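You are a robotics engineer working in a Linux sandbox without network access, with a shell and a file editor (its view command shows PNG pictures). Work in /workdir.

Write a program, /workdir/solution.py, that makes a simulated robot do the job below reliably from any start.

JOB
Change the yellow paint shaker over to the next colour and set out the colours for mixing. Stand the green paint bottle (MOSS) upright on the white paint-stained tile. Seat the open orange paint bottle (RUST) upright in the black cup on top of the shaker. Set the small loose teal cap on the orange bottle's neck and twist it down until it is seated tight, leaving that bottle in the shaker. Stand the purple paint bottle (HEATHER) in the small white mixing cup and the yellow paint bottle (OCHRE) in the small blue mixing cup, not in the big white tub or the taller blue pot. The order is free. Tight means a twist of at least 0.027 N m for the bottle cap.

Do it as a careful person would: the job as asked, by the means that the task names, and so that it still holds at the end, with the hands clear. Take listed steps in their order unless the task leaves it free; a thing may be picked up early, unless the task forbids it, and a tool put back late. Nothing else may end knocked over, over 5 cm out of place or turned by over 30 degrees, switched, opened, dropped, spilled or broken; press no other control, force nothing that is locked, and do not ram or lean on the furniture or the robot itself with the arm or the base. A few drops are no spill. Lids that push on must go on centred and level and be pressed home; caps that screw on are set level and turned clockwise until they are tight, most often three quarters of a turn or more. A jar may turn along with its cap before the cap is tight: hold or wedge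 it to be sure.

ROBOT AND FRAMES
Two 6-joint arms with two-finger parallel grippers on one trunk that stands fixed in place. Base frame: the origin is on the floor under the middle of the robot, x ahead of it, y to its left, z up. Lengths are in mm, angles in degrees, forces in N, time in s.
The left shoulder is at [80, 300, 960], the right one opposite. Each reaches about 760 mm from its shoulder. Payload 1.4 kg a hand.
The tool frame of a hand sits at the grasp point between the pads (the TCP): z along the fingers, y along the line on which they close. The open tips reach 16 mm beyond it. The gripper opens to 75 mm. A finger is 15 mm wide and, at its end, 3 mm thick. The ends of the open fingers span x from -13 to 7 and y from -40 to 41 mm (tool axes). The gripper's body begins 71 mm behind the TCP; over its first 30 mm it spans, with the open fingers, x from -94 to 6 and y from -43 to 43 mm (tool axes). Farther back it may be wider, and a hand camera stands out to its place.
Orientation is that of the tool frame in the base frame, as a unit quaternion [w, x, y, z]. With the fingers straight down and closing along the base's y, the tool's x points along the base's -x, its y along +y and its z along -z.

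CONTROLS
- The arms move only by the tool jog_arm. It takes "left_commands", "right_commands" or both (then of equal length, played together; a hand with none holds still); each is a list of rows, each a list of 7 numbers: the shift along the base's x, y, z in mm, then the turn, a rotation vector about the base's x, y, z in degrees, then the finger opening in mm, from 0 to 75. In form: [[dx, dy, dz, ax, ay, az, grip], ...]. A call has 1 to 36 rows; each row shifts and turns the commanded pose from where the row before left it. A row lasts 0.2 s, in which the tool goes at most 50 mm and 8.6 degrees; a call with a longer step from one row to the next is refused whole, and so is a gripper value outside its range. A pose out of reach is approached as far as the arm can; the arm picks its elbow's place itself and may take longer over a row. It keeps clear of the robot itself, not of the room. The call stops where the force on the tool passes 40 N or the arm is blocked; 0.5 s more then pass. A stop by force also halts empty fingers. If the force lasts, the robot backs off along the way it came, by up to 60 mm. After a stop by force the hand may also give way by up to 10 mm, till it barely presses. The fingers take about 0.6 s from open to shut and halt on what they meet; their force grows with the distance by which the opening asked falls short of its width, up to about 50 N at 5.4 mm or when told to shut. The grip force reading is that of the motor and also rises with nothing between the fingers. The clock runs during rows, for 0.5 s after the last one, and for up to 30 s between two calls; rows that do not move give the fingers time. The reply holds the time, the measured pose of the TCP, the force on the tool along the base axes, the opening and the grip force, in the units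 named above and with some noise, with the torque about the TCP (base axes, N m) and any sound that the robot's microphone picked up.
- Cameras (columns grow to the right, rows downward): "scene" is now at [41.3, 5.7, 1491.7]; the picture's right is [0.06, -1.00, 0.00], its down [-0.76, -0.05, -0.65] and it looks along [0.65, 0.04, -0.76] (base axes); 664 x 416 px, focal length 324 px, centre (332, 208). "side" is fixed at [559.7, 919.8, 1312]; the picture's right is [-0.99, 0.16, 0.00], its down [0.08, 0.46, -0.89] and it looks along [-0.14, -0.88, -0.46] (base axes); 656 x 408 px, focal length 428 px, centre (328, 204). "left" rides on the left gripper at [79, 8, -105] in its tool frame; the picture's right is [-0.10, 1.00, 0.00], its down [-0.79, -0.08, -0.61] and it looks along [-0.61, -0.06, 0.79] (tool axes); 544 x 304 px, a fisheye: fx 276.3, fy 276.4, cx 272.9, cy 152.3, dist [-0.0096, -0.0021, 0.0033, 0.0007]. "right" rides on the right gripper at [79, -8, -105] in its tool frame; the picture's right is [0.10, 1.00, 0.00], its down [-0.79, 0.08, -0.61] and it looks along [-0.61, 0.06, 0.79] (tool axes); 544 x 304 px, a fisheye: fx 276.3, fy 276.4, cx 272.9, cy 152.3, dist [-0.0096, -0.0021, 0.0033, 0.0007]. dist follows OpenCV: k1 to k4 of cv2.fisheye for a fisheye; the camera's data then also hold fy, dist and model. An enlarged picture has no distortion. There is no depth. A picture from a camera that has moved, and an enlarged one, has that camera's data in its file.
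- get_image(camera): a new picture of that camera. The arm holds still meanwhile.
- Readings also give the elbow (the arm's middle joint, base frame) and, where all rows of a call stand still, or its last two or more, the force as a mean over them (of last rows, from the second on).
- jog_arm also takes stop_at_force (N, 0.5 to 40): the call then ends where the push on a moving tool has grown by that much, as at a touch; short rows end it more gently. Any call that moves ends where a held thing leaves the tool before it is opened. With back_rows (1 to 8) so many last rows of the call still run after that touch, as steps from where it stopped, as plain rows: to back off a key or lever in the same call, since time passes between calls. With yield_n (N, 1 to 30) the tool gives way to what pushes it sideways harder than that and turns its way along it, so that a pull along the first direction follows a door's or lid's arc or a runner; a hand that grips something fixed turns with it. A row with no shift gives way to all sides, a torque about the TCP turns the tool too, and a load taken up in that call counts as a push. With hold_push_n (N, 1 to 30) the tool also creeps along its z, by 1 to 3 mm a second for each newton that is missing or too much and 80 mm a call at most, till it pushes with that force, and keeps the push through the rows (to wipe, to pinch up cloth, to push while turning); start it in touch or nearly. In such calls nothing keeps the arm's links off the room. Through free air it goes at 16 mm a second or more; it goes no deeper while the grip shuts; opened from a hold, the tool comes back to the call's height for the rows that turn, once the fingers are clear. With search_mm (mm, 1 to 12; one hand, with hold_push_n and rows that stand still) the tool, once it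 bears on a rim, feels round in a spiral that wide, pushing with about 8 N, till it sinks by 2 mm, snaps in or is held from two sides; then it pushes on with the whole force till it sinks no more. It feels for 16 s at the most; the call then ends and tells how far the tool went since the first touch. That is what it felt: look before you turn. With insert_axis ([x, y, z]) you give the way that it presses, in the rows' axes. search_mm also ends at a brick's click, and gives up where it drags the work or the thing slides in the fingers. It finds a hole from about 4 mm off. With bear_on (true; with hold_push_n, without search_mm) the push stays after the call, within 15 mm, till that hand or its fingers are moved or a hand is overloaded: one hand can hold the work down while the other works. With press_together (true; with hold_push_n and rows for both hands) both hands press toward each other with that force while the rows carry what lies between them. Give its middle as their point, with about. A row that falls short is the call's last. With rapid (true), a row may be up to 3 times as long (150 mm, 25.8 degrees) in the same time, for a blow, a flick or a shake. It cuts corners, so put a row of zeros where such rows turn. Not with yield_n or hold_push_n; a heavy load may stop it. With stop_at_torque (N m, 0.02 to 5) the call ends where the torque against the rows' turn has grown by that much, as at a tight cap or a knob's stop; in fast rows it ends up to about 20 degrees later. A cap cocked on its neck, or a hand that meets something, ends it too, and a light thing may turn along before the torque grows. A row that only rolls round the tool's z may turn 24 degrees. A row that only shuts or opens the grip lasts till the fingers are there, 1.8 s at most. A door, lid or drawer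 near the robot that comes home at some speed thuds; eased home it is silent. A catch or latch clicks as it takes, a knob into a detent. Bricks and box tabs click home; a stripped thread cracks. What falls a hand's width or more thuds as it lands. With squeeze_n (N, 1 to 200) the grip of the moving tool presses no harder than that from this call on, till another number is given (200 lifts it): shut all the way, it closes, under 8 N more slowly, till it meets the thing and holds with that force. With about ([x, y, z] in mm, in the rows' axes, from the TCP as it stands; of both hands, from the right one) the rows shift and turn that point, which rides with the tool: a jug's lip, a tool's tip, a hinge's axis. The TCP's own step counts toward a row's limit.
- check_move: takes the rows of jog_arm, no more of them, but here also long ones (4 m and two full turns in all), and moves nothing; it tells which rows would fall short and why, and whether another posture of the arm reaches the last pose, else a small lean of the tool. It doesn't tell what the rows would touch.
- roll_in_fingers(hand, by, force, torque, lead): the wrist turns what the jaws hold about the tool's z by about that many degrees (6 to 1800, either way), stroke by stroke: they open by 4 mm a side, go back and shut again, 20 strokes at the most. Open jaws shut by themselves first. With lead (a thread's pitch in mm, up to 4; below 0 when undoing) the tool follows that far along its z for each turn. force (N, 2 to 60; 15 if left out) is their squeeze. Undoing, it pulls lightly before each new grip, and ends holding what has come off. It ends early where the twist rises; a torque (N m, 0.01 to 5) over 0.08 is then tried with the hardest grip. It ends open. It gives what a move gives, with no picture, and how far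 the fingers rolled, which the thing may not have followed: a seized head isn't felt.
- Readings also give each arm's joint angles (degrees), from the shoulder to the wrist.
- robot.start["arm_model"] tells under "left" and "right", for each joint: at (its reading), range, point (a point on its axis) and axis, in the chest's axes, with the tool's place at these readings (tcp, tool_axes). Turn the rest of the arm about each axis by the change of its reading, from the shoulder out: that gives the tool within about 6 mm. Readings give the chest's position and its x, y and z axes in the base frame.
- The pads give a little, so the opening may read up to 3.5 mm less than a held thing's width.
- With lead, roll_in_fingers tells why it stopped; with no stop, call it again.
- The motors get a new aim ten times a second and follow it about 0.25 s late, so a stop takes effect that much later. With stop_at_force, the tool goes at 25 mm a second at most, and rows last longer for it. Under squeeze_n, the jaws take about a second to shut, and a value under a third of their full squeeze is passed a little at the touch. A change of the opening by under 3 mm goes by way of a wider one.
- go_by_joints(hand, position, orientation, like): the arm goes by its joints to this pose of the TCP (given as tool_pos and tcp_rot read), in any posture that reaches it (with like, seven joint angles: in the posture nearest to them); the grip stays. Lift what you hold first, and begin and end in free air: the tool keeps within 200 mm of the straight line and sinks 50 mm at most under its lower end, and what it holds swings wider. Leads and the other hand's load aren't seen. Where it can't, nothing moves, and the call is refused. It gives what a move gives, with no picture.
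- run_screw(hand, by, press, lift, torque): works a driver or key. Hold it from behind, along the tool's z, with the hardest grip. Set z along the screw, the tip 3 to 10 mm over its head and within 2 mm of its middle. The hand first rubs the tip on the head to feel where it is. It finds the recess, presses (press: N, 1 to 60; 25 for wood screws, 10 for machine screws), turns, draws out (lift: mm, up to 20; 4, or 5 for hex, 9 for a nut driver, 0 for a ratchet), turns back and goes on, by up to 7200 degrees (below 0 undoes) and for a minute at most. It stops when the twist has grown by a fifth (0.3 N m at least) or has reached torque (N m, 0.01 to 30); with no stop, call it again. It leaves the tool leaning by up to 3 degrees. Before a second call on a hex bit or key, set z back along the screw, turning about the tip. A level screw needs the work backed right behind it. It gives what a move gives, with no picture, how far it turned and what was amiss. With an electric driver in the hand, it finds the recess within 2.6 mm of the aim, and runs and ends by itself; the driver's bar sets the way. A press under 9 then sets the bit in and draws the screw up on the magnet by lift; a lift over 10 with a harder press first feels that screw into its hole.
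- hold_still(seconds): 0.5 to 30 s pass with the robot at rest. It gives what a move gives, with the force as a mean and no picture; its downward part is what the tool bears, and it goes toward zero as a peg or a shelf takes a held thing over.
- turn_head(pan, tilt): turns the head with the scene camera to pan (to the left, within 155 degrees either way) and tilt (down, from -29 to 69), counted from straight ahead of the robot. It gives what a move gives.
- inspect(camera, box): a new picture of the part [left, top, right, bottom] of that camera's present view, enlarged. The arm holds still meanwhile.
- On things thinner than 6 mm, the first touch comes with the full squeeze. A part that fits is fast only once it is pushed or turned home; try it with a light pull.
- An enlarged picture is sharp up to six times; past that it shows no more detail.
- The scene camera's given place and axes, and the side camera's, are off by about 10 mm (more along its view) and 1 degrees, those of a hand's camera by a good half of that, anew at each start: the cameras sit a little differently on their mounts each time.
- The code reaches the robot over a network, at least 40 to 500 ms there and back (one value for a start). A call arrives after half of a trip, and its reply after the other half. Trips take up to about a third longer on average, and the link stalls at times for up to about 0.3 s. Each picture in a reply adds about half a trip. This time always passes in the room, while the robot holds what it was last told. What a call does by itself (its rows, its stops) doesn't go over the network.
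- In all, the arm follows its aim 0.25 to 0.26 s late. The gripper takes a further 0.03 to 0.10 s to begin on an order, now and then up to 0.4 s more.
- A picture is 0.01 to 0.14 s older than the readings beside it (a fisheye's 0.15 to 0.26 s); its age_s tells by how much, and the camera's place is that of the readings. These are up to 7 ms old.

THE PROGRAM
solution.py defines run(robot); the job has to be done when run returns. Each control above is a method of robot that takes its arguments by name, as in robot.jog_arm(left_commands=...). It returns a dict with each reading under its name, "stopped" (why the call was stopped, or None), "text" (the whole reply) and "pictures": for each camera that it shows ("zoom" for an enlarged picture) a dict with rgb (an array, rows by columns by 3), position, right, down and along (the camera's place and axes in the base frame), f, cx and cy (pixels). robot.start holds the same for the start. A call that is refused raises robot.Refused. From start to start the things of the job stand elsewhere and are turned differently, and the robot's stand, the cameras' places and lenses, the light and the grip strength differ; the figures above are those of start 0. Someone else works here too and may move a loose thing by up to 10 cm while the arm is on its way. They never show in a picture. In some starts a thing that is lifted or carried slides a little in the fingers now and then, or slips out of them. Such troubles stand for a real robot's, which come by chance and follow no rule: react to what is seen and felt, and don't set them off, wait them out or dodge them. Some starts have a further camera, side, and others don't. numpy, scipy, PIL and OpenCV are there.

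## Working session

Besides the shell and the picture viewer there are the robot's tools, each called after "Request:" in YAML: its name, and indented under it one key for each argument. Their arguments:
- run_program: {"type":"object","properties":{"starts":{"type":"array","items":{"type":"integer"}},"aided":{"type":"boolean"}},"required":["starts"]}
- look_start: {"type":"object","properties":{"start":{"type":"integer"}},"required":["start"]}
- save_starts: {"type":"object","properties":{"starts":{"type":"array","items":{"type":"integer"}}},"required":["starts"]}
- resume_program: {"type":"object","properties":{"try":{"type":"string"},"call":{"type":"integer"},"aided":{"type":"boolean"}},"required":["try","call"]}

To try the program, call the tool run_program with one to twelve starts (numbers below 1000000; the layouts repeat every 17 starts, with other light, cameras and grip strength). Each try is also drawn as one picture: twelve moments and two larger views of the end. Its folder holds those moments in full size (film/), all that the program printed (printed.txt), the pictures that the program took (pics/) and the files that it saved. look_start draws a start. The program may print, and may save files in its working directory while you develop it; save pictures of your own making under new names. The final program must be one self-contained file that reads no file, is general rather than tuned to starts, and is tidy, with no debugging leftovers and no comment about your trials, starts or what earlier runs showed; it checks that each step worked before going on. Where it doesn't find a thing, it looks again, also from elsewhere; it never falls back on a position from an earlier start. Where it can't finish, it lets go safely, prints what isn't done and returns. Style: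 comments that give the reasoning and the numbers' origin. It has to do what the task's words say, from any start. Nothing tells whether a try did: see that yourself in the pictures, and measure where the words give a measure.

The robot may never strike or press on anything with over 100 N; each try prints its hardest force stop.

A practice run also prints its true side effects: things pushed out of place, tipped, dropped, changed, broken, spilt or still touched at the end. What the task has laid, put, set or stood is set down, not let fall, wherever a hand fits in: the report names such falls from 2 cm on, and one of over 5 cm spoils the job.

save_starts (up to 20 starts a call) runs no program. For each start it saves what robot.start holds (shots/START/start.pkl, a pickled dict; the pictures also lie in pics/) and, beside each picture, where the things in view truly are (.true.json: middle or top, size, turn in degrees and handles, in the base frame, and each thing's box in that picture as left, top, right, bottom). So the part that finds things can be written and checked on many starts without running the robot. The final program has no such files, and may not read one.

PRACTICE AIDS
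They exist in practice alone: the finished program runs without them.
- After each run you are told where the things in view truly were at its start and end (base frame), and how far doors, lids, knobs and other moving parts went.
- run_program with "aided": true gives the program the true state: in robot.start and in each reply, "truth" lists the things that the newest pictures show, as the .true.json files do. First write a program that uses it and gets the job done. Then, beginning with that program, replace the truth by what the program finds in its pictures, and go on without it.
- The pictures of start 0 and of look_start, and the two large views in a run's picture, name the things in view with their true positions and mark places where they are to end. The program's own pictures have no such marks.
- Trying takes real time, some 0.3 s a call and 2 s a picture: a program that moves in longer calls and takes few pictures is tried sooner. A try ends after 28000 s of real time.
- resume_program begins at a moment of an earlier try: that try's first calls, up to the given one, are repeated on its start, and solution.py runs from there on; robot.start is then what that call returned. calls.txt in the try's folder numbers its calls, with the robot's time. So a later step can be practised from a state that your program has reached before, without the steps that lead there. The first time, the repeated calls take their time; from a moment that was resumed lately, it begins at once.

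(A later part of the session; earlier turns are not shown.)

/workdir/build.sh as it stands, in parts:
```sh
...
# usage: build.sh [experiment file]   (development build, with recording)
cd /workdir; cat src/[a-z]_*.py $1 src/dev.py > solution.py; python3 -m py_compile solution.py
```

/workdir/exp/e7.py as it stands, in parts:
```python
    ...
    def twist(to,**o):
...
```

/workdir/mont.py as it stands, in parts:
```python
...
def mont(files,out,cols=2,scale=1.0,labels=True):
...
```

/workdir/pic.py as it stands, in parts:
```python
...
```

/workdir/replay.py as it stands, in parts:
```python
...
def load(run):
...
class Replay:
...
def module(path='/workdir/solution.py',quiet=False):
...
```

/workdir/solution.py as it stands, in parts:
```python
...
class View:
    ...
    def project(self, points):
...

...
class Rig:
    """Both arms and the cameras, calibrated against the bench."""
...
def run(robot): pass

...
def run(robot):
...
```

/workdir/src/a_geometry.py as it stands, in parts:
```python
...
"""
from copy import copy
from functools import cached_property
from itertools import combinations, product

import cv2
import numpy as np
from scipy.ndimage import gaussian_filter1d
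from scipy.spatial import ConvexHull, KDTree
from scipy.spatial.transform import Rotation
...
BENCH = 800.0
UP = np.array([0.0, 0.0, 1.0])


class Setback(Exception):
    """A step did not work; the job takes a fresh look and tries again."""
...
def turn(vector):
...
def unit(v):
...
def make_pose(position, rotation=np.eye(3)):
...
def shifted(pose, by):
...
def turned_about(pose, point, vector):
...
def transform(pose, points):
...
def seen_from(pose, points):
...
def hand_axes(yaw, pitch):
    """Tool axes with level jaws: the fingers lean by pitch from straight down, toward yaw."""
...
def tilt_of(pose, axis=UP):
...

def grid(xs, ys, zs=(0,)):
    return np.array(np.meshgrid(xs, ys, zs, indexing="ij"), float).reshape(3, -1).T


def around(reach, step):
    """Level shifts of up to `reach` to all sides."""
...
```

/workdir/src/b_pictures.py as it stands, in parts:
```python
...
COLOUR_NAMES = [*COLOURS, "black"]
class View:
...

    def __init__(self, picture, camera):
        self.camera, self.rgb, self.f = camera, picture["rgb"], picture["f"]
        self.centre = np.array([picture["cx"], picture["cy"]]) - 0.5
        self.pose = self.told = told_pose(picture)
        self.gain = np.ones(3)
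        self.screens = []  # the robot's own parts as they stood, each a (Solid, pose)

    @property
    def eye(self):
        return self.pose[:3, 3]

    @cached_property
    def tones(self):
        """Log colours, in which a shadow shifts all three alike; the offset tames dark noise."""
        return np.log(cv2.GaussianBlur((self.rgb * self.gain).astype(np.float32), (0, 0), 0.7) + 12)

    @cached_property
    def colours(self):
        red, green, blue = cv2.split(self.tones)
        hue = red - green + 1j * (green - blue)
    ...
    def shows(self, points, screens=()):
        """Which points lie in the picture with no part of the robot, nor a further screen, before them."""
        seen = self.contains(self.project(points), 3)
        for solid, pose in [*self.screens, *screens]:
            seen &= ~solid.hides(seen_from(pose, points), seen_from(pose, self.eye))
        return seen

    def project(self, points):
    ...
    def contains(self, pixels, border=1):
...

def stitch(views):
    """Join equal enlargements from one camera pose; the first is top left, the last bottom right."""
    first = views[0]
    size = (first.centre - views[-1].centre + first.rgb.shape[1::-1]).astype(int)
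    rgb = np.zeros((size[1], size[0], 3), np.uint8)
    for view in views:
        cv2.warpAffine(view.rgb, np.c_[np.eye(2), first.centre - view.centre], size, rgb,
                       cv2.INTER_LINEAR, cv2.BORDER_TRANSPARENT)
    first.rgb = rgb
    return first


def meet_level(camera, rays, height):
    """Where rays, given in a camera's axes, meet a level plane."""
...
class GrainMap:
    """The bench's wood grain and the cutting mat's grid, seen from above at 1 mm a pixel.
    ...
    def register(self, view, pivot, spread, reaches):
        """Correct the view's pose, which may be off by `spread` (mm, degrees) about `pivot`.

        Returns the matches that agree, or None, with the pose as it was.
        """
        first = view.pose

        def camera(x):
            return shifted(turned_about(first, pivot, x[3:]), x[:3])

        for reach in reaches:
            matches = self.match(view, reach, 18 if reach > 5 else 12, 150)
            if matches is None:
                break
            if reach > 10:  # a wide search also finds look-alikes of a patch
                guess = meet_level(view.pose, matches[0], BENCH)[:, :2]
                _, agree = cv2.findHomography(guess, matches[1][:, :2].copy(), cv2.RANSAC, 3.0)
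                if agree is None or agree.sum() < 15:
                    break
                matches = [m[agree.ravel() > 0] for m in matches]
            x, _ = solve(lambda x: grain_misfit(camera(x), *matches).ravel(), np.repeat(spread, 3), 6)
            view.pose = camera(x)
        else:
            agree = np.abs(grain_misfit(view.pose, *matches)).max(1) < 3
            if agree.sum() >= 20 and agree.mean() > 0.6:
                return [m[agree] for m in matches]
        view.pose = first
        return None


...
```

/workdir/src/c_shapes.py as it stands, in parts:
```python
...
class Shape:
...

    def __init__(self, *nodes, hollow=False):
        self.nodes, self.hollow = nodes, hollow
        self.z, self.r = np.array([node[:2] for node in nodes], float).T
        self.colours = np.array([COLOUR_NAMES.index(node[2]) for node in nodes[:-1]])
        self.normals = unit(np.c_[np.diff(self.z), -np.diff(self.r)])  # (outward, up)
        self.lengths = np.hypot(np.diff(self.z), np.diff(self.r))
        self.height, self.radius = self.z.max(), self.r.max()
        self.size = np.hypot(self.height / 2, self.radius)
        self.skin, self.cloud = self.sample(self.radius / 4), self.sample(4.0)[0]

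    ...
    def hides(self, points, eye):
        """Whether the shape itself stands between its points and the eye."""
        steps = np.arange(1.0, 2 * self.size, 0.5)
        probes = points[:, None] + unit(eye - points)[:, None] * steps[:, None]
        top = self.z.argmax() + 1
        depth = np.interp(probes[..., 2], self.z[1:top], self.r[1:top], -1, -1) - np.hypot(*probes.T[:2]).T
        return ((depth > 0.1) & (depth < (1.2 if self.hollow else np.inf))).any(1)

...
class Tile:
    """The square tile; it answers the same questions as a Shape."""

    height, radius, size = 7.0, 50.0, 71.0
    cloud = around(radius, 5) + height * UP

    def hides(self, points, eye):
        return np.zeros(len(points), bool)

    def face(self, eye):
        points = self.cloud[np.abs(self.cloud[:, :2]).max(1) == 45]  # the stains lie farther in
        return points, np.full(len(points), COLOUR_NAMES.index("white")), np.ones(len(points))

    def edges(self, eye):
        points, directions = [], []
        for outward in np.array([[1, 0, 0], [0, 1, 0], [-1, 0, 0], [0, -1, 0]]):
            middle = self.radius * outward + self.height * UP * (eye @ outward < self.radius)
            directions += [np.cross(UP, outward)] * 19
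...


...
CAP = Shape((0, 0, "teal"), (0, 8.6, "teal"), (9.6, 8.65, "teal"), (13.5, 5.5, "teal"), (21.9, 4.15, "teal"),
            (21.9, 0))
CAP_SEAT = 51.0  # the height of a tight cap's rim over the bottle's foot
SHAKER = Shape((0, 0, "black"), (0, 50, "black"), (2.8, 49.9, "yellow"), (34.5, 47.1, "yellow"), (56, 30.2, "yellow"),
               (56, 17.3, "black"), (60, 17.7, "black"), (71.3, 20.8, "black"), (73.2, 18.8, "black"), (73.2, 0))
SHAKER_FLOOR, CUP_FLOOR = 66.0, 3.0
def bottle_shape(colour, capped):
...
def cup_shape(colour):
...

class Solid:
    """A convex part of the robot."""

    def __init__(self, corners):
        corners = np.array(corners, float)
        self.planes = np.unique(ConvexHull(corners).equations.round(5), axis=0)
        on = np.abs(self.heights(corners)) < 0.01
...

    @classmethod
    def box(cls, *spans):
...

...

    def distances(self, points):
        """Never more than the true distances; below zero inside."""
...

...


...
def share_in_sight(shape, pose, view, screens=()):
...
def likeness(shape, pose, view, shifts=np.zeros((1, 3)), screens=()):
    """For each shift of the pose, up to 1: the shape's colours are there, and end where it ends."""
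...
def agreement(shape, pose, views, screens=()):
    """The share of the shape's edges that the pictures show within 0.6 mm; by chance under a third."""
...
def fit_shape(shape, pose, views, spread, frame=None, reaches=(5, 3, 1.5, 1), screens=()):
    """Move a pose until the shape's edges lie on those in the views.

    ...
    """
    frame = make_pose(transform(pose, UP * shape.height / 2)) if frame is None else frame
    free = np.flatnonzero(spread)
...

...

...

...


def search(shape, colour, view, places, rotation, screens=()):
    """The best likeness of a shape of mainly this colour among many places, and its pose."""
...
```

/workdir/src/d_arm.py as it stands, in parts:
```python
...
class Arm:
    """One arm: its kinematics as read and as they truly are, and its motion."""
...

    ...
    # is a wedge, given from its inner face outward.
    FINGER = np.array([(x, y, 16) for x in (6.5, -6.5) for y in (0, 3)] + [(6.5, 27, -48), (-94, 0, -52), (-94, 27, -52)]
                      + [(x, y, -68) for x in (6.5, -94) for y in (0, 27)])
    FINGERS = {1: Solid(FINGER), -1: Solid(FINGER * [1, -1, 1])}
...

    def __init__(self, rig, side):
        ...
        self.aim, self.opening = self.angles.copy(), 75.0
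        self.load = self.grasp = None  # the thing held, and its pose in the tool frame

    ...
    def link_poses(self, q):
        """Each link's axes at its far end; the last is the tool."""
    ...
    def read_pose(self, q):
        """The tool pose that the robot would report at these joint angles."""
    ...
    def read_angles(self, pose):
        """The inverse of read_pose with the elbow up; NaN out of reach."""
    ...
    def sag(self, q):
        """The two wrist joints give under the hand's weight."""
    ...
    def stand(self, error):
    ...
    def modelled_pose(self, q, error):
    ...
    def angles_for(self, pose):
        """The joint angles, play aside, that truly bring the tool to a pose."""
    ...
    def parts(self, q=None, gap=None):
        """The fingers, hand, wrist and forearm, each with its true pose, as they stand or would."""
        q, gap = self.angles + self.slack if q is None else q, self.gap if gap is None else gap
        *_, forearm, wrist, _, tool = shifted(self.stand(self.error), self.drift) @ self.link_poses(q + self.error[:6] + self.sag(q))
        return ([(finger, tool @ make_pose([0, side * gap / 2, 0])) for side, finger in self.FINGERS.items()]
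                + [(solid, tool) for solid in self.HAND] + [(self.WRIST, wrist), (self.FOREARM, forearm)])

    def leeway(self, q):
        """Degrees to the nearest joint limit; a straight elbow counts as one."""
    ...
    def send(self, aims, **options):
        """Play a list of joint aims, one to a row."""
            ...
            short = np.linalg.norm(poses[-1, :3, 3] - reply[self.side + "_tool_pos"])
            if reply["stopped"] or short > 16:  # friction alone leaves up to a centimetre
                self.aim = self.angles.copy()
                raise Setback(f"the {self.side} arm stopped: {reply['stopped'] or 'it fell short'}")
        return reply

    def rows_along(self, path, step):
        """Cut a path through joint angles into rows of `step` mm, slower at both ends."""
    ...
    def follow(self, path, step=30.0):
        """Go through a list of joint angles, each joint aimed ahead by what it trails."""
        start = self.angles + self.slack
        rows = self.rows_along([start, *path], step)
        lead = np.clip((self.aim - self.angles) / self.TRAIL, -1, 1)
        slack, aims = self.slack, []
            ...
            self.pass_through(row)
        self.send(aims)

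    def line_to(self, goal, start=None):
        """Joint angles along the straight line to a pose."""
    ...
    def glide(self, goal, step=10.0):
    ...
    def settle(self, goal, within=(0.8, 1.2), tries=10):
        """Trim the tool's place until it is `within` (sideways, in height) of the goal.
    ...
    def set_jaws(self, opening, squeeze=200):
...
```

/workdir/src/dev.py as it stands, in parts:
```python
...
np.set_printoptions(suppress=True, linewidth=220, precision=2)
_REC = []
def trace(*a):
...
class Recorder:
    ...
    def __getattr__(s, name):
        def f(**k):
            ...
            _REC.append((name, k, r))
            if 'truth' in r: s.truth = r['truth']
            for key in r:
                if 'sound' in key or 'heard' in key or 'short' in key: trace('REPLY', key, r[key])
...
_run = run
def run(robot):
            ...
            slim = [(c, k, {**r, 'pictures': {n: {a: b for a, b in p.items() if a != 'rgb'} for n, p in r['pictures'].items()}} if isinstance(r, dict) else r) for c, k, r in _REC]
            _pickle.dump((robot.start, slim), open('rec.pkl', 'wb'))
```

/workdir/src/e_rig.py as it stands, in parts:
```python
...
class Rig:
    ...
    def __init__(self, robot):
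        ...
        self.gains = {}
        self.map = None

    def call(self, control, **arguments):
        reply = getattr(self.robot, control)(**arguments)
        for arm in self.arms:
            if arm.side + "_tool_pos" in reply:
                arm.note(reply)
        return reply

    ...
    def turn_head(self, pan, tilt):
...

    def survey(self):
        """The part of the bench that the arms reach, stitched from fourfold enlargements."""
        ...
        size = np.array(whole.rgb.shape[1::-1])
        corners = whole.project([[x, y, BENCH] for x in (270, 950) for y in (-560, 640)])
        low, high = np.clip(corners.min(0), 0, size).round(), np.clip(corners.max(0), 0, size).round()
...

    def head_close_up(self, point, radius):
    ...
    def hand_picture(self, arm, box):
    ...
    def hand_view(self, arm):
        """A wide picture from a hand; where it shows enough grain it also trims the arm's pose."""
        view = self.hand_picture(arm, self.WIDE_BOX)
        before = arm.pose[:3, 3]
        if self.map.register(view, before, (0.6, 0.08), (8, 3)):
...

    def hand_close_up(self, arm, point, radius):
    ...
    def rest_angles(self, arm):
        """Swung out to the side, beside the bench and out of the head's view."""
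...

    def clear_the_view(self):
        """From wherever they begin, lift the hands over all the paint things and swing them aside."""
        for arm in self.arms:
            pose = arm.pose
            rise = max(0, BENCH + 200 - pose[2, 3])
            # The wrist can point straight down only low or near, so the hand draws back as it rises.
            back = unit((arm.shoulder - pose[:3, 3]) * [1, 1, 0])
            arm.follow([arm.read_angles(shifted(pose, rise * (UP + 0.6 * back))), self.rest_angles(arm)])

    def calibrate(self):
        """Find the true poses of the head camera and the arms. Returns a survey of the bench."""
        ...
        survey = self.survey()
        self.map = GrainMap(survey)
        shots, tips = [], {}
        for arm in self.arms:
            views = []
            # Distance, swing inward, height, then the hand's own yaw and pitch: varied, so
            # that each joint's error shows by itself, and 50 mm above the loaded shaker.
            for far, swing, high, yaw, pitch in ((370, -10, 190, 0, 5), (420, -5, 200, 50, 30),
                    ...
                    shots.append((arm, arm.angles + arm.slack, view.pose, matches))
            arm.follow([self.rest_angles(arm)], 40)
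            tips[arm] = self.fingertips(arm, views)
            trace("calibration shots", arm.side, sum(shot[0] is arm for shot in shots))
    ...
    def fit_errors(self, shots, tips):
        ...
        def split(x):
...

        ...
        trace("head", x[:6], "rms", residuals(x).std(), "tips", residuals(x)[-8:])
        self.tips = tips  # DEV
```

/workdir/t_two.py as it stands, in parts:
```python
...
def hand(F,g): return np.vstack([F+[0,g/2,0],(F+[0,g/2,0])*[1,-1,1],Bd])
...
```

```bash
cd /workdir; python3 - <<'EOF'
src=open('t_two.py').read().split("foot=np")[0]; exec(src)
foot=np.array([520,150,866.]); B=make_pose(foot)
def hold(h,d,yaw,p): return B@make_pose([0,0,h],hand_axes(yaw,p))@make_pose([0,0,d-16])
rel=range(0,71,10); print(list(rel))
for hr,dr,pr in((17.5,3.5,75),(18,4.5,75)):
  t=cKDTree(transform(hold(hr,dr,88,pr),hand(Fc,24)))
  for hl,dl,pl in((61,3.5,55),(60.9,7,55),(61.5,6.5,55),(61.5,6.5,60),(61.5,6.5,50),(61.5,6.5,65)):
    print((hr,dr,pr),(hl,dl,pl),[round(min(t.query(transform(hold(hl,dl,-92+r,pl),hand(Fc,g)[::2]),distance_upper_bound=25)[0].min() for g in (17,25)),1) for r in rel])
for f in ([520,150,866],[520,200,866],[470,200,866]):
    B=make_pose(f); print(f)
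    for pl in (50,55,60,65): print(' L',pl,[int(L.leeway(L.angles_for(hold(61.5,6.5,y,pl)))) for y in range(-60,-106,-5)])
    print(' R',[int(min(R.leeway(R.angles_for(hold(18,4-b,y,75))) for b in (0,60))) for y in range(70,126,5)])
EOF
python3 pic.py 012_start0 3 0.7 248 257 312-313
```

```text
[0, 10, 20, 30, 40, 50, 60, 70]
(17.5, 3.5, 75) (61, 3.5, 55) [np.float64(11.3), np.float64(9.2), np.float64(7.2), np.float64(5.5), np.float64(3.7), np.float64(2.4), np.float64(1.9), np.float64(1.2)]
(17.5, 3.5, 75) (60.9, 7, 55) [np.float64(7.8), np.float64(5.7), np.float64(3.8), np.float64(2.5), np.float64(1.6), np.float64(1.4), np.float64(1.2), np.float64(0.5)]
(17.5, 3.5, 75) (61.5, 6.5, 55) [np.float64(8.6), np.float64(6.5), np.float64(4.6), np.float64(3.2), np.float64(1.9), np.float64(1.7), np.float64(1.6), np.float64(1.1)]
(17.5, 3.5, 75) (61.5, 6.5, 60) [np.float64(9.1), np.float64(7.0), np.float64(4.7), np.float64(2.7), np.float64(2.0), np.float64(1.7), np.float64(1.3), np.float64(0.6)]
(17.5, 3.5, 75) (61.5, 6.5, 50) [np.float64(8.1), np.float64(6.0), np.float64(4.3), np.float64(3.3), np.float64(2.0), np.float64(2.0), np.float64(1.7), np.float64(0.7)]
(17.5, 3.5, 75) (61.5, 6.5, 65) [np.float64(8.6), np.float64(6.5), np.float64(4.2), np.float64(2.3), np.float64(2.2), np.float64(1.9), np.float64(1.0), np.float64(0.5)]
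(18, 4.5, 75) (61, 3.5, 55) [np.float64(10.4), np.float64(8.3), np.float64(6.3), np.float64(4.6), np.float64(2.8), np.float64(1.7), np.float64(1.1), np.float64(0.6)]
(18, 4.5, 75) (60.9, 7, 55) [np.float64(6.9), np.float64(4.8), np.float64(2.9), np.float64(1.5), np.float64(1.4), np.float64(1.2), np.float64(0.4), np.float64(0.5)]
(18, 4.5, 75) (61.5, 6.5, 55) [np.float64(7.7), np.float64(5.6), np.float64(3.7), np.float64(2.2), np.float64(1.4), np.float64(0.9), np.float64(0.9), np.float64(0.6)]
(18, 4.5, 75) (61.5, 6.5, 60) [np.float64(8.2), np.float64(6.0), np.float64(3.8), np.float64(1.8), np.float64(1.7), np.float64(1.2), np.float64(0.4), np.float64(0.5)]
(18, 4.5, 75) (61.5, 6.5, 50) [np.float64(7.2), np.float64(5.1), np.float64(3.3), np.float64(2.4), np.float64(1.2), np.float64(1.0), np.float64(0.9), np.float64(0.5)]
(18, 4.5, 75) (61.5, 6.5, 65) [np.float64(7.7), np.float64(5.6), np.float64(3.3), np.float64(1.4), np.float64(1.6), np.float64(1.4), np.float64(0.3), np.float64(0.5)]
[520, 150, 866]
 L 50 [47, 44, 41, 37, 33, 28, 19, 8, -2, -99]
 L 55 [46, 42, 39, 37, 35, 30, 20, 8, -5, -99]
 L 60 [42, 38, 35, 32, 29, 28, 21, 7, -9, -99]
 L 65 [39, 34, 30, 27, 24, 23, 21, 4, -14, -99]
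 R [40, 38, 35, 32, 28, 22, 15, -99, -99, -99, -99, -99]
[520, 200, 866]
 L 50 [46, 43, 39, 36, 28, 19, 9, 0, -12, -99]
 L 55 [42, 39, 36, 34, 31, 20, 8, -3, -18, -99]
 L 60 [37, 34, 31, 29, 28, 20, 7, -7, -99, -99]
 L 65 [33, 29, 26, 24, 22, 19, 3, -12, -99, -99]
 R [32, 30, 27, 23, 18, 11, -4, -99, -99, -99, -99, -99]
[470, 200, 866]
 L 50 [46, 43, 41, 39, 34, 26, 18, 10, 2, -5]
 L 55 [42, 39, 36, 34, 33, 27, 17, 7, -1, -10]
 L 60 [37, 34, 31, 29, 27, 26, 15, 4, -6, -16]
 L 65 [33, 29, 26, 24, 22, 22, 12, 0, -12, -23]
 R [42, 40, 38, 35, 32, 28, 23, 16, 2, -99, -99, -99]
4
```

View /workdir/v/a.png

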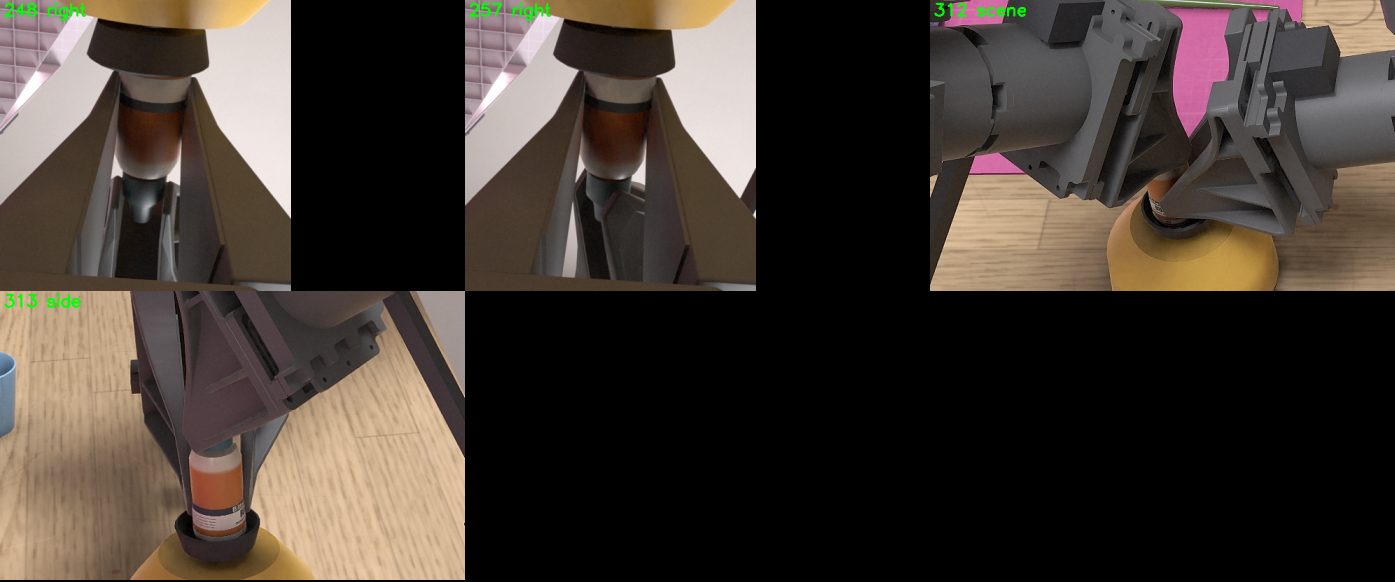

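```bash
cd /workdir; python3 - <<'EOF'
src=open('t_two.py').read().split("foot=np")[0]; exec(src)
foot=np.array([520,150,866.]); B=make_pose(foot)
def hold(h,d,yaw,p): return B@make_pose([0,0,h],hand_axes(yaw,p))@make_pose([0,0,d-16])
HR=hold(17.5,3.5,88,75); PR=hand(Fc,24); t=cKDTree(transform(HR,PR))
for r in (0,20,40,54):
  for g in (17,25):
    P=hand(Fc,g); H=hold(61.5,6.5,-92+r,55); d,i=t.query(transform(H,P),distance_upper_bound=25); k=d.argmin(); print(r,g,round(d[k],1),P[k],PR[i[k]],transform(H,P[k])-foot)
import vw,cv2,mont,os
os.chdir('/tmp'); S2=replay.module('/workdir/runs/012_start0/solution.py',quiet=True); got=[]; f=S2.Rig.head_close_up
def g(self,*a):
    v=f(self,*a); got.append((len(S2._REC),v,[(x.pose,x.gap) for x in self.arms])); return v
S2.Rig.head_close_up=g
try: S2.run(replay.Replay('012_start0'))
except replay.Done: pass
ims=[]
for n,v,poses in got:
    if n in(181,312):
        im=cv2.resize((255*(v.rgb/255)**0.6).astype('uint8')[...,::-1],None,fx=2,fy=2,interpolation=cv2.INTER_CUBIC)
        for P,gap in poses:
            for s in(1,-1):
                E=np.array([(6.5,0,-48),(6.5,0,16),(-6.5,0,16),(-50,0,-29),(-70,0,-41),(-94,0,-52)])+[0,s*gap/2,0]
                cv2.polylines(im,[(v.project(transform(P,E))*2+.5).astype(np.int32)],False,(0,255,0),1,cv2.LINE_AA)
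        ims.append(im[100:700,380:1000])
mont.mont(ims,'/workdir/v/a.png',2)
EOF
```

```text
0 17 8.6 [-6.5 11.5 16. ] [-35.5 -12.  -14. ] [11.18 -9.45 63.1 ]
0 25 8.6 [ -6.5 -13.5  16. ] [-35.5  13.  -14. ] [-13.81  -8.58  63.1 ]
20 17 6.6 [  5.5 -11.5  16. ] [-28.5  12.   -7. ] [-10.27  -5.62  53.27]
20 25 4.6 [ -4.5 -15.5  16. ] [-35.5  12.  -14. ] [-12.3  -12.31  61.46]
40 17 5.6 [  6.5 -11.5  16. ] [-28.5  12.   -7. ] [-8.08 -8.34 52.45]
40 25 1.9 [  6.5 -15.5  16. ] [-29.5  12.   -8. ] [-11.23 -10.8   52.45]
54 17 5.3 [  6.5 -13.5  10. ] [-31.5  12.  -10. ] [-10.93  -8.59  55.89]
54 25 1.8 [  6.5 -16.5  13. ] [-31.5  12.  -10. ] [-10.84 -12.47  54.17]Traceback (most recent call last):
  File "<stdin>", line 13, in <module>
  File "/workdir/runs/012_start0/solution.py", line 1088, in run
    try: _run(Recorder(robot))
         ~~~~^^^^^^^^^^^^^^^^^
  File "/workdir/runs/012_start0/solution.py", line 996, in run
    rig=Rig(robot); rig.clear_the_view(); sv=rig.calibrate(); a=rig.left
  File "/workdir/runs/012_start0/solution.py", line 779, in __init__
    self.arms = [Arm(self, "left"), Arm(self, "right")]
                 ~~~^^^^^^^^^^^^^^
  File "/workdir/runs/012_start0/solution.py", line 556, in __init__
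    self.mount = np.linalg.inv(self.read_pose(at)) @ told_pose(start["pictures"][side])
                                                               ~~~~~~~~~~~~~~~~~^^^^^^
KeyError: 'left'
```

View /workdir/v/a.png

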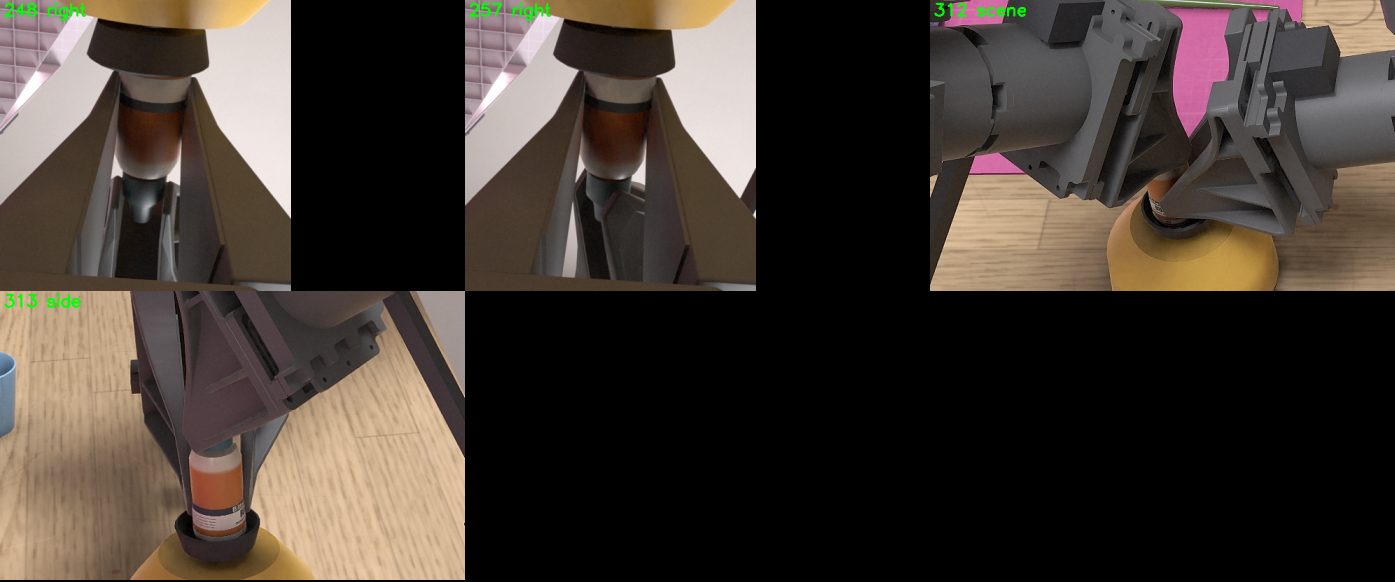

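```bash
cd /workdir; cat > src/f_scene.py <<'EOF'

# ---------------------------------------------------------------- the things and where they are

# A way to hold a thing: the point of its axis at this height lies so deep between the
# fingertips, where the thing is so wide. A tip is 13 mm wide, so at a depth of 6.5 its
# corners reach 9 mm beyond that point: just short of a bottle's shoulder or of the bench.
Grip = namedtuple("Grip", "height depth width")
BODY_GRIPS = [Grip(34, 13, 25), Grip(34, 6.5, 25)]
NECK_GRIP = Grip(61, 6.5, 17.3)
CAP_GRIPS = [Grip(11.7, 6.5, 17.3), Grip(7.5, 3.5, 17.3)]


class Thing:
    """One of the job's things. Its pose is that of the middle of its foot; None if held or not found."""

    def __init__(self, name, colour, shape, floor=None, room=None, grips=(), fallen=()):
        self.name, self.colour, self.shape = name, colour, shape
        self.floor, self.room = floor, room  # how high, and how far off its axis, another thing stands on it
        self.grips, self.fallen = grips, fallen  # the latter: the tilts at which it lies after a fall
        self.pose = None

    @property
    def middle(self):
        return transform(self.pose, UP * self.shape.height / 2)

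    @property
    def seat(self):
        return self.pose @ make_pose(self.floor * UP)

    def bears(self, thing):
        if self.pose is None or thing.pose is None or self.floor is None:
            return False
        foot = seen_from(self.seat, thing.pose[:3, 3])
        return np.hypot(*foot[:2]) < self.room and abs(foot[2]) < 6


class Scene:
    """What stands where on the bench, as last seen."""

    def __init__(self, rig):
        self.rig = rig
        self.shaker = Thing("shaker", "yellow", SHAKER, SHAKER_FLOOR, 7)
        self.tile = Thing("tile", "white", Tile(), Tile.height, 30)
        self.white_cup, self.blue_cup = (Thing(colour + " cup", colour, cup_shape(colour), CUP_FLOOR, 10)
                                         for colour in ("white", "blue"))
        self.green, self.purple, self.yellow = (
            Thing(colour + " bottle", colour, bottle_shape(colour, True), grips=[*BODY_GRIPS, NECK_GRIP], fallen=[90])
            for colour in ("green", "purple", "yellow"))
        self.orange = Thing("orange bottle", "orange", bottle_shape("orange", False), CAP_SEAT + THREAD_PITCH, 6,
                            BODY_GRIPS, [90])
        self.cap = Thing("cap", "teal", CAP, grips=CAP_GRIPS, fallen=[90, 110, 180])
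        # Large things come first, so that no part of one is taken for a smaller thing.
        self.things = [self.shaker, self.tile, self.white_cup, self.blue_cup,
                       self.green, self.purple, self.yellow, self.orange, self.cap]
        self.clutter = np.zeros((0, 3))

    def placed(self, *left_out):
        return [thing for thing in self.things if thing.pose is not None and thing not in left_out]

    def missing(self):
        held = [arm.load for arm in self.rig.arms]
        return [thing for thing in self.things if thing.pose is None and thing not in held]

    def screens(self, thing):
        return [(other.shape, other.pose) for other in self.placed(thing)]

    def blotted(self, view):
        """The view with the things already found painted over as bench."""
        bare = copy(view)
        bare.colours = view.colours.astype(np.uint8)
        for thing in self.placed():
            points = transform(thing.pose, thing.shape.cloud)
            if seen_from(view.pose, points)[:, 2].min() > 30:
                outline = cv2.convexHull(view.project(points).round().astype(np.int32))
                cv2.fillConvexPoly(bare.colours, outline, COLOUR_NAMES.index("wood"))
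        return bare

    # -- single things

    def refit(self, thing, guess, views):
        """How well the pictures bear out the best pose within 8 mm of a guess, and that pose."""
        shape, screens, shifts = thing.shape, self.screens(thing), around(8, 2)
        views = [view for view in views if share_in_sight(shape, guess, view, screens) > 0.25]
        if not views:
            return 0.0, None

        def evidence(pose):
            colours = np.mean([likeness(shape, pose, view, screens=screens) for view in views])
            return colours + agreement(shape, pose, views, screens)

        scores = sum(likeness(shape, guess, view, shifts, screens) for view in views)
        spin = 8 * (thing is self.tile or 45 < tilt_of(guess) < 135)
        pose = fit_shape(shape, shifted(guess, shifts[scores.argmax()]), views, [3, 3, 0, 0, 0, spin], screens=screens)
        options = [(evidence(pose), pose)]
        if thing.grips and options[0][0] < 1.6:  # it may lean, if that explains the pictures clearly better
            pose = fit_shape(shape, pose, views, [3, 3, 1.5, 8, 8, spin], screens=screens)
            options.append((evidence(pose) - 0.15, pose))
        return max(options, key=first)

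    def confirm(self, thing, views):
        """Whether the thing is about where it was, which trims its pose; None if no view shows that place."""
        evidence, pose = self.refit(thing, thing.pose, views)
        if pose is None:
            trace("confirm", thing.name, "out of sight")
            return None
        trace("confirm", thing.name, evidence, pose[:3, 3] - thing.pose[:3, 3], tilt_of(pose))
        if evidence >= thing.shape.CONVINCING:
            thing.pose = pose
        return bool(evidence >= thing.shape.CONVINCING)

    def guesses(self, thing, view, fallen):
        """The likeliest places of a thing in one view, standing or fallen: each a likeness and a pose."""
        shape, bare, found = thing.shape, self.blotted(view), []
        places = grid(np.arange(250, 900, 4), np.arange(-700, 1000, 4), [BENCH])
        if self.tile.pose is not None:
            on_tile = np.abs(seen_from(self.tile.pose, places)).max(1) < Tile.radius
            places[on_tile, 2] += Tile.height
        headings = range(0, 360, 15) if fallen else range(0, 90, 9) if thing is self.tile else [0]
        for heading, tilt in product(headings, thing.fallen if fallen else [0]):
            pose = resting(shape, heading, tilt)
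            found.append(search(shape, thing.colour, bare, places + pose[:3, 3], pose[:3, :3]))
        for holder in self.placed(self.tile) if thing.grips else ():
            if holder.floor is not None:
                for heading, tilt in product(range(0, 360, 30), (10, 20)) if fallen else [(0, 0)]:
                    pose = holder.seat @ resting(shape, heading, tilt)
                    places = transform(pose, around(4, 2))
                    found.append(search(shape, thing.colour, view, places, pose[:3, :3], self.screens(thing)))
        return [guess for guess in sorted(found, key=first)[-3:] if guess[0] > 0.25]

    def seek(self, thing, views):
        """Search the views for a thing wherever it may be."""
        thing.pose, options = None, [(thing.shape.CONVINCING, None)]
        for fallen in (False, True):
            if max(options, key=first)[0] < 1.35:  # from one side a lying bottle may pass for a standing one
                options += [self.refit(thing, guess, views)
                            for view in views for _, guess in self.guesses(thing, view, fallen)]
        thing.pose = max(options, key=first)[1]
        trace("seek", thing.name, np.array([o[0] for o in options[1:]]), None if thing.pose is None else (thing.pose[:3, 3], round(tilt_of(thing.pose))))

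    # -- the whole bench

    def update(self, view):
        """Check all things against a view of the bench, and seek those that are not where they were."""
        for thing in self.placed():
            if self.confirm(thing, [view]) is False:
                thing.pose = None
        # A thing that another partly hides may convince only once that other one is known.
        while missing := self.missing():
            for thing in missing:
                self.seek(thing, [view])
            if self.missing() == missing:
                break

    def map_clutter(self, survey):
        """Bound all else on the bench: it is no taller than the view is blocked above its foot."""
        blocked = ~np.isin(self.blotted(survey).colours, [COLOUR_NAMES.index("wood"), COLOUR_NAMES.index("mat")])
        # Stains, sticks, brushes and the fringes of known things are under 19 pixels (15 mm) wide.
        blocked = cv2.morphologyEx(blocked.astype(np.uint8), cv2.MORPH_OPEN, np.ones((19, 19), np.uint8))
        cells, size = self.rig.map.points[::8, ::8], np.array(blocked.shape[::-1])
        solid = (self.rig.bench_area.find_simplex(cells[..., :2]) >= 0) & survey.shows(cells)
        layers = []
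        for height in range(0, 320, 8):
            u, v = np.clip(survey.project(cells + height * UP), 0, size - 1).astype(int).transpose(2, 0, 1)
            solid = solid & (blocked[v, u] > 0)
            layers.append(solid)
        level, i, j = np.nonzero(layers & ~binary_erosion(layers))
        self.clutter = cells[i, j] + 8 * level[:, None] * UP
EOF
cat > src/g_planner.py <<'EOF'


# ---------------------------------------------------------------- planning

BACK_OFF = 90  # a hand looks from so far back along its fingers, where it clears every bottle
JAW_ROOM = 15  # how much wider than a thing the jaws stand when they come and go


def backed(hand, by):
    return hand @ make_pose(-by * UP)


def grasp_for(grip, pitch):
    """A thing's pose in the tool frame, if it is upright in a hand of this pitch."""
    return np.linalg.inv(backed(make_pose(grip.height * UP, hand_axes(0, pitch)), Arm.TIP - grip.depth))


def pinch(room, ample):
    """A cost that grows from 0 to 3 as ample room runs out."""
    return 3 * np.clip(1 - np.asarray(room) / ample, 0, 1) ** 2


class Planner:
    """Chooses grips, postures and routes for one arm that keep clear of all else."""

    # The front of the beam that carries the arms, measured in the side camera's picture.
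    BEAM = grid([130, 175], np.arange(-450, 451, 15), [810, 842, 875])
    SPINS = make_pose(np.zeros(3), turn(np.outer(np.arange(0, 360, 10), UP)))
    FAR = 40.0  # gaps wider than this are not worked out

    def __init__(self, scene, arm, *ignored):
        self.arm, self.eye = arm, scene.rig.whole_scene.eye
        other, = (a for a in scene.rig.arms if a is not arm)
        self.points = np.vstack([
            scene.clutter, self.BEAM, arm.shoulder + grid([20, 55], [-40, 0, 40], np.arange(-40, 120, 20)),
            *(transform(thing.pose, thing.shape.cloud) for thing in scene.placed(*ignored)),
            *(transform(pose, solid.rim) for solid, pose in other.parts())])
        self.tree = KDTree(self.points)

    def room_for(self, shape, pose):
        """The gap between a shape and all but the bench."""
        return self.tree.query(transform(pose, shape.cloud), distance_upper_bound=self.FAR)[0].min(initial=self.FAR)

    def gaps(self, q, opening):
        """The gap round each part of the arm. Fingers may come to 1.5 mm above the bench."""
        gaps = []
        for solid, pose in self.arm.parts(q, opening):
            near = self.points[self.tree.query_ball_point(transform(pose, solid.middle), solid.size + self.FAR)]
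            low = transform(pose, solid.rim)[:, 2].min() - BENCH
            if solid in Arm.FINGERS.values():
                low = self.FAR * (low > 1.5)
            gaps.append(solid.distances(seen_from(pose, near)).min(initial=min(low, self.FAR)))
        return np.array(gaps)

    def cost(self, postures, opening, limit=np.inf):
        """What it costs in tight gaps to pass through these postures; infinite if one is under 3.5 mm."""
        gaps = self.FAR
        for q in postures:
            gaps = np.minimum(gaps, self.gaps(q, opening))
            if gaps.min() < 3.5 or pinch(gaps, 20).sum() >= limit:
                return np.inf
        return pinch(gaps, 20).sum()

    def best_stand(self, pose, grasp, opening, limit=np.inf):
        """Of the hand poses all round a thing's axis that hold it so, the cheapest: its cost and the pose."""
        arm, hands = self.arm, pose @ self.SPINS @ np.linalg.inv(grasp)
        stations = [backed(hands, back) for back in (0, 30, 60, BACK_OFF)] + [shifted(hands, z * UP) for z in (30, 65)]
        postures = arm.angles_for(np.vstack(stations)).reshape(len(stations), -1, 6)
        leeway = arm.leeway(postures).min(0)
        # A straight wrist and level jaws are the most exact.
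        costs = pinch(leeway, 15) + np.abs(postures[0, :, 4:] - [90, 0]).sum(1) / 200 + 4 * hands[:, 2, 1] ** 2
        best = limit, None
        for k in np.argsort(costs):
            if leeway[k] > 2.5 and costs[k] < best[0]:
                cost = costs[k] + self.cost(postures[:, k], opening, best[0] - costs[k])
                if cost < best[0]:  # the head should see past the hand, as a second witness
                    hidden = screened(transform(pose, around(20, 10)), self.eye, arm.parts(postures[4, k], opening))
                    best = min(best, (cost + 0.7 * hidden.mean(), hands[k]), key=first)
        return best

    def grasps(self, thing):
        """All ways to hold a thing, the handiest first: each a cost, a grip and a grasp."""
        options = []
        for (rank, grip), pitch in product(enumerate(thing.grips), np.arange(-75, 151, 7.5)):
            grasp = grasp_for(grip, pitch)
            shut = transform(grasp, thing.shape.cloud) - [0, grip.width / 2, 0]
            if Arm.FINGERS[1].distances(shut).min() > -0.5:
                options.append((0.5 * rank + abs(pitch - 37.5) / 30, grip, grasp))
        return sorted(options, key=first)

    def free_height(self, shape, pose):
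        """How far above this pose a shape can move sideways: 18 mm clear of the bench and of any rim."""
        return next((z for z in range(20, 120, 5) if self.room_for(shape, shifted(pose, z * UP)) >= 18), 120)

    def travel(self, end):
        """Swing to these joint angles, with the shoulder lifted no more than the way needs."""
        arm = self.arm

        def gaps(q):
            if arm.load is None:
                return self.gaps(q, arm.gap)
            shape, pose = arm.load.shape, arm.pose_at(q) @ arm.grasp
            low = transform(pose, shape.cloud)[:, 2].min() - BENCH
            return np.r_[self.gaps(q, arm.gap), self.room_for(shape, pose), low]

        start, lift = arm.angles + arm.slack, -np.eye(6)[1]
        if arm.leeway(end) < 0.5:
            raise Setback(f"the {arm.side} arm cannot reach that far")
        needed = np.minimum(np.minimum(gaps(start), gaps(end)) - 3, 25)
        for rise, fall in sorted(product((0, 4, 8, 13, 20, 30), repeat=2), key=sum):
            path = [start, start + rise * lift, end + fall * lift, end]
            if all((gaps(q) >= needed).all() for q in arm.rows_along(path, 15)):
                trace("travel", arm.side, rise, fall, needed.min())
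                for here, there in zip(path, path[1:]):
                    if np.abs(there - here).max() > 0.3:
                        arm.follow([there], 40 if arm.load is None else 25)
                return
        raise Setback(f"the {arm.side} arm finds no clear way")
EOF
cat > src/h_job.py <<'EOF'


# ---------------------------------------------------------------- moving things

class Mover:
    """Takes a thing from wherever it stands or lies and sets it down on its holder."""

    SQUEEZE = 15  # some fifty times a bottle's weight, and gentle on the open one

    def __init__(self, scene):
        self.scene, self.rig = scene, scene.rig

    def move(self, thing, holder):
        if any(holder.bears(other) for other in self.scene.placed(thing)):
            raise Setback(f"something else is on the {holder.name}")
        if plan := self.plan(thing, thing.pose, holder.seat):
            self.pick_up(thing, *plan)
            self.put_on(plan[0], holder)
            return
        # A fallen thing may lie so that no grip can turn it upright: it is laid better first.
        for spot in self.free_spots(thing)[:6]:
            for heading, tilt in [(0, 0), *product(range(0, 360, 45), [90])]:
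                halt = shifted(resting(thing.shape, heading, tilt), spot)
                if self.plan(thing, halt, holder.seat) and (plan := self.plan(thing, thing.pose, halt)):
                    self.pick_up(thing, *plan)
                    self.carry_over(plan[0], halt)
                    self.set_down(plan[0], halt)
                    return
        raise Setback(f"no hand can take the {thing.name} from where it is to the {holder.name}")

    def plan(self, thing, source, target):
        """The handiest arm, grip, grasp and hand pose at the source for a move, or None."""
        riders = [other for other in self.scene.placed() if thing.bears(other)]
        least, best = np.inf, None
        for arm in self.rig.arms:
            planner = Planner(self.scene, arm, thing, *riders)
            for cost, grip, grasp in planner.grasps(thing):
                for pose in (target, source):
                    more, hand = planner.best_stand(pose, grasp, grip.width + JAW_ROOM, least - cost)
                    if hand is None:
                        break
                    cost += more
                else:
                    least, best = cost, (arm, grip, grasp, hand)
        trace("plan", thing.name, least, best and (best[0].side, tuple(best[1]), round(180 - tilt_of(best[2])), round(np.degrees(np.arctan2(best[3][1, 2], best[3][0, 2])))))
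        return best

    def free_spots(self, thing):
        """Bare places well inside the bench, first those where a wrist turns most freely."""
        planner = Planner(self.scene, self.rig.left, thing)
        spots = grid(np.arange(300, 600, 45), np.arange(-500, 600, 45), [BENCH])
        inside = (self.rig.bench_area.find_simplex((spots[:, None] + around(35, 35))[..., :2]) >= 0).all(1)
        spots = spots[inside & (planner.tree.query(spots)[0] > 55)]
        here = next((arm.pose for arm in self.rig.arms if arm.load is thing), thing.pose)[:3, 3]
        return sorted(spots, key=lambda spot: 2 * spot[0] + np.linalg.norm(spot - here))

    def pick_up(self, thing, arm, grip, grasp, hand):
        Planner(self.scene, arm).travel(arm.angles_for(backed(hand, BACK_OFF)))
        arm.set_jaws(grip.width + JAW_ROOM)
        # Someone may have moved it meanwhile, so it is looked at from afar and again from close by.
        for back in (25, 0):
            self.scene.must_see(thing, arm, with_head=back > 0)
            hand = stood_like(hand @ grasp, thing.pose) @ np.linalg.inv(grasp)
            arm.glide(backed(hand, back or 1.5), 15 if back else 6)
        arm.settle(hand, (1.0, 1.2))
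        miss = seen_from(arm.pose, hand[:3, 3])
        arm.set_jaws(0, self.SQUEEZE)
        trace("gripped", thing.name, miss, arm.gap)
        if abs(arm.gap + 1 - grip.width) > 3:  # the pads give by about 1 mm
            raise Setback(f"the jaws did not close on the {thing.name} as they should")
        riders = [other for other in self.scene.placed() if thing.bears(other)]
        lift = Planner(self.scene, arm, thing, *riders).free_height(thing.shape, thing.pose)
        for taken in (thing, *riders):
            taken.pose = None
        arm.load, arm.grasp = thing, shifted(grasp, miss * [1, 0, 1])  # the jaws centre it
        arm.glide(shifted(hand, lift * UP), 8)
        self.check_load(arm)

    def check_load(self, arm):
        """See whether the load has slid or swung in the fingers. Returns by how far its foot has."""
        thing, shape, hand = arm.load, arm.load.shape, arm.pose
        view = self.rig.hand_close_up(arm, transform(hand @ arm.grasp, UP * shape.height / 2), shape.size + 18)
        hand = arm.pose
        was = hand @ arm.grasp
        spread = [3, 0.5, 3, 1, 4, 1]  # between flat pads it can only slide along them and swing

        def rated(pose, doubt):
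            return agreement(shape, pose, [view]) + 0.5 * likeness(shape, pose, view)[0] - doubt, pose

        options = [rated(fit_shape(shape, was, [view], np.divide(spread, [6, 1, 6, 2, 6, 2]), hand, (1, 1)), 0)]
        if options[0][0] < 0.95:
            slides = (grid(np.arange(-16, 17, 2), [0], np.arange(-16, 17, 2))) @ hand[:3, :3].T
            guesses = []
            for swing in range(-60, 61, 10):
                pose = turned_about(was, transform(hand, [0, 0, 8]), swing * hand[:3, 1])
                scores = likeness(shape, pose, view, slides)
                guesses.append((scores.max(), shifted(pose, slides[scores.argmax()])))
            options += [rated(fit_shape(shape, guess, [view], spread, hand), 0.12)
                        for _, guess in [(0, was), *sorted(guesses, key=first)[-4:]]]
        evidence, pose = max(options, key=first)
        trace("in hand", thing.name, np.array([o[0] for o in options]), pose[:3, 3] - was[:3, 3], tilt_of(pose, was[:3, 2]), arm.gap)
        if arm.gap < 5 or evidence < 0.55:
            raise Setback(f"the {thing.name} is no longer properly in the hand")
        arm.grasp = np.linalg.inv(hand) @ pose
        return np.linalg.norm(pose[:3, 3] - was[:3, 3])

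    def carry_over(self, arm, seat):
        planner = Planner(self.scene, arm)
        _, hand = planner.best_stand(seat, arm.grasp, arm.gap + JAW_ROOM)
        if hand is None:
            raise Setback(f"the {arm.load.name} cannot be set there as it is held")
        planner.travel(arm.angles_for(shifted(hand, planner.free_height(arm.load.shape, seat) * UP)))

    def put_on(self, arm, holder):
        for attempt in range(3):
            self.carry_over(arm, holder.seat)
            views = [self.rig.hand_view(arm), self.rig.head_close_up(holder.middle, 70)]
            there = self.scene.confirm(holder, views)
            if there or (there is None and attempt > 0):
                return self.set_down(arm, holder.seat, 0.6 if arm.load is self.scene.cap else 1.3)
            self.look_past(arm, holder)
        raise Setback(f"the {holder.name} does not stay where it was")

    def look_past(self, arm, holder):
        """Find a holder that has been moved, drawing the loaded hand aside if it is in the way."""
        here = arm.angles + arm.slack
        for swing in (0, -20, 20):
            if swing:
                Planner(self.scene, arm).travel(here + [swing, -12, 0, 0, 0, 0])
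            else:
                arm.follow([here + [0, -12, 0, 0, 0, 0]], 25)
            holder.pose = None
            self.scene.update(self.rig.survey())
            if holder.pose is not None:
                return
        raise Setback(f"the {holder.name} is gone")

    def set_down(self, arm, seat, tolerance=1.5):
        """Lower the load in stages, to 1 mm over its seat: the shaker starts if its cup sinks by 2.5."""

        def hand(height):
            return shifted(stood_like(arm.pose @ arm.grasp, seat), height * UP) @ np.linalg.inv(arm.grasp)

        def come_to(height, within):
            goal = hand(height)
            arm.glide(goal, 6 if height > 5 else 3)
            arm.settle(goal, within)
            trace("come to", height, (arm.pose @ arm.grasp)[:3, 3] - seat[:3, 3])

        if self.check_load(arm) > 6:
            self.carry_over(arm, seat)
        come_to(Planner(self.scene, arm).free_height(arm.load.shape, seat), (2, 4))
        for _ in range(3):
            come_to(11, (1.5 * tolerance, 3))
            self.rig.hand_view(arm)
            if self.check_load(arm) < 2:
                break
        come_to(4, (tolerance, 1.5))
        come_to(1, (2 * tolerance, 1.5))
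        self.let_go(arm, seat)

    def let_go(self, arm, pose=None):
        """Open the jaws and draw back along the fingers, as far as the arm can."""
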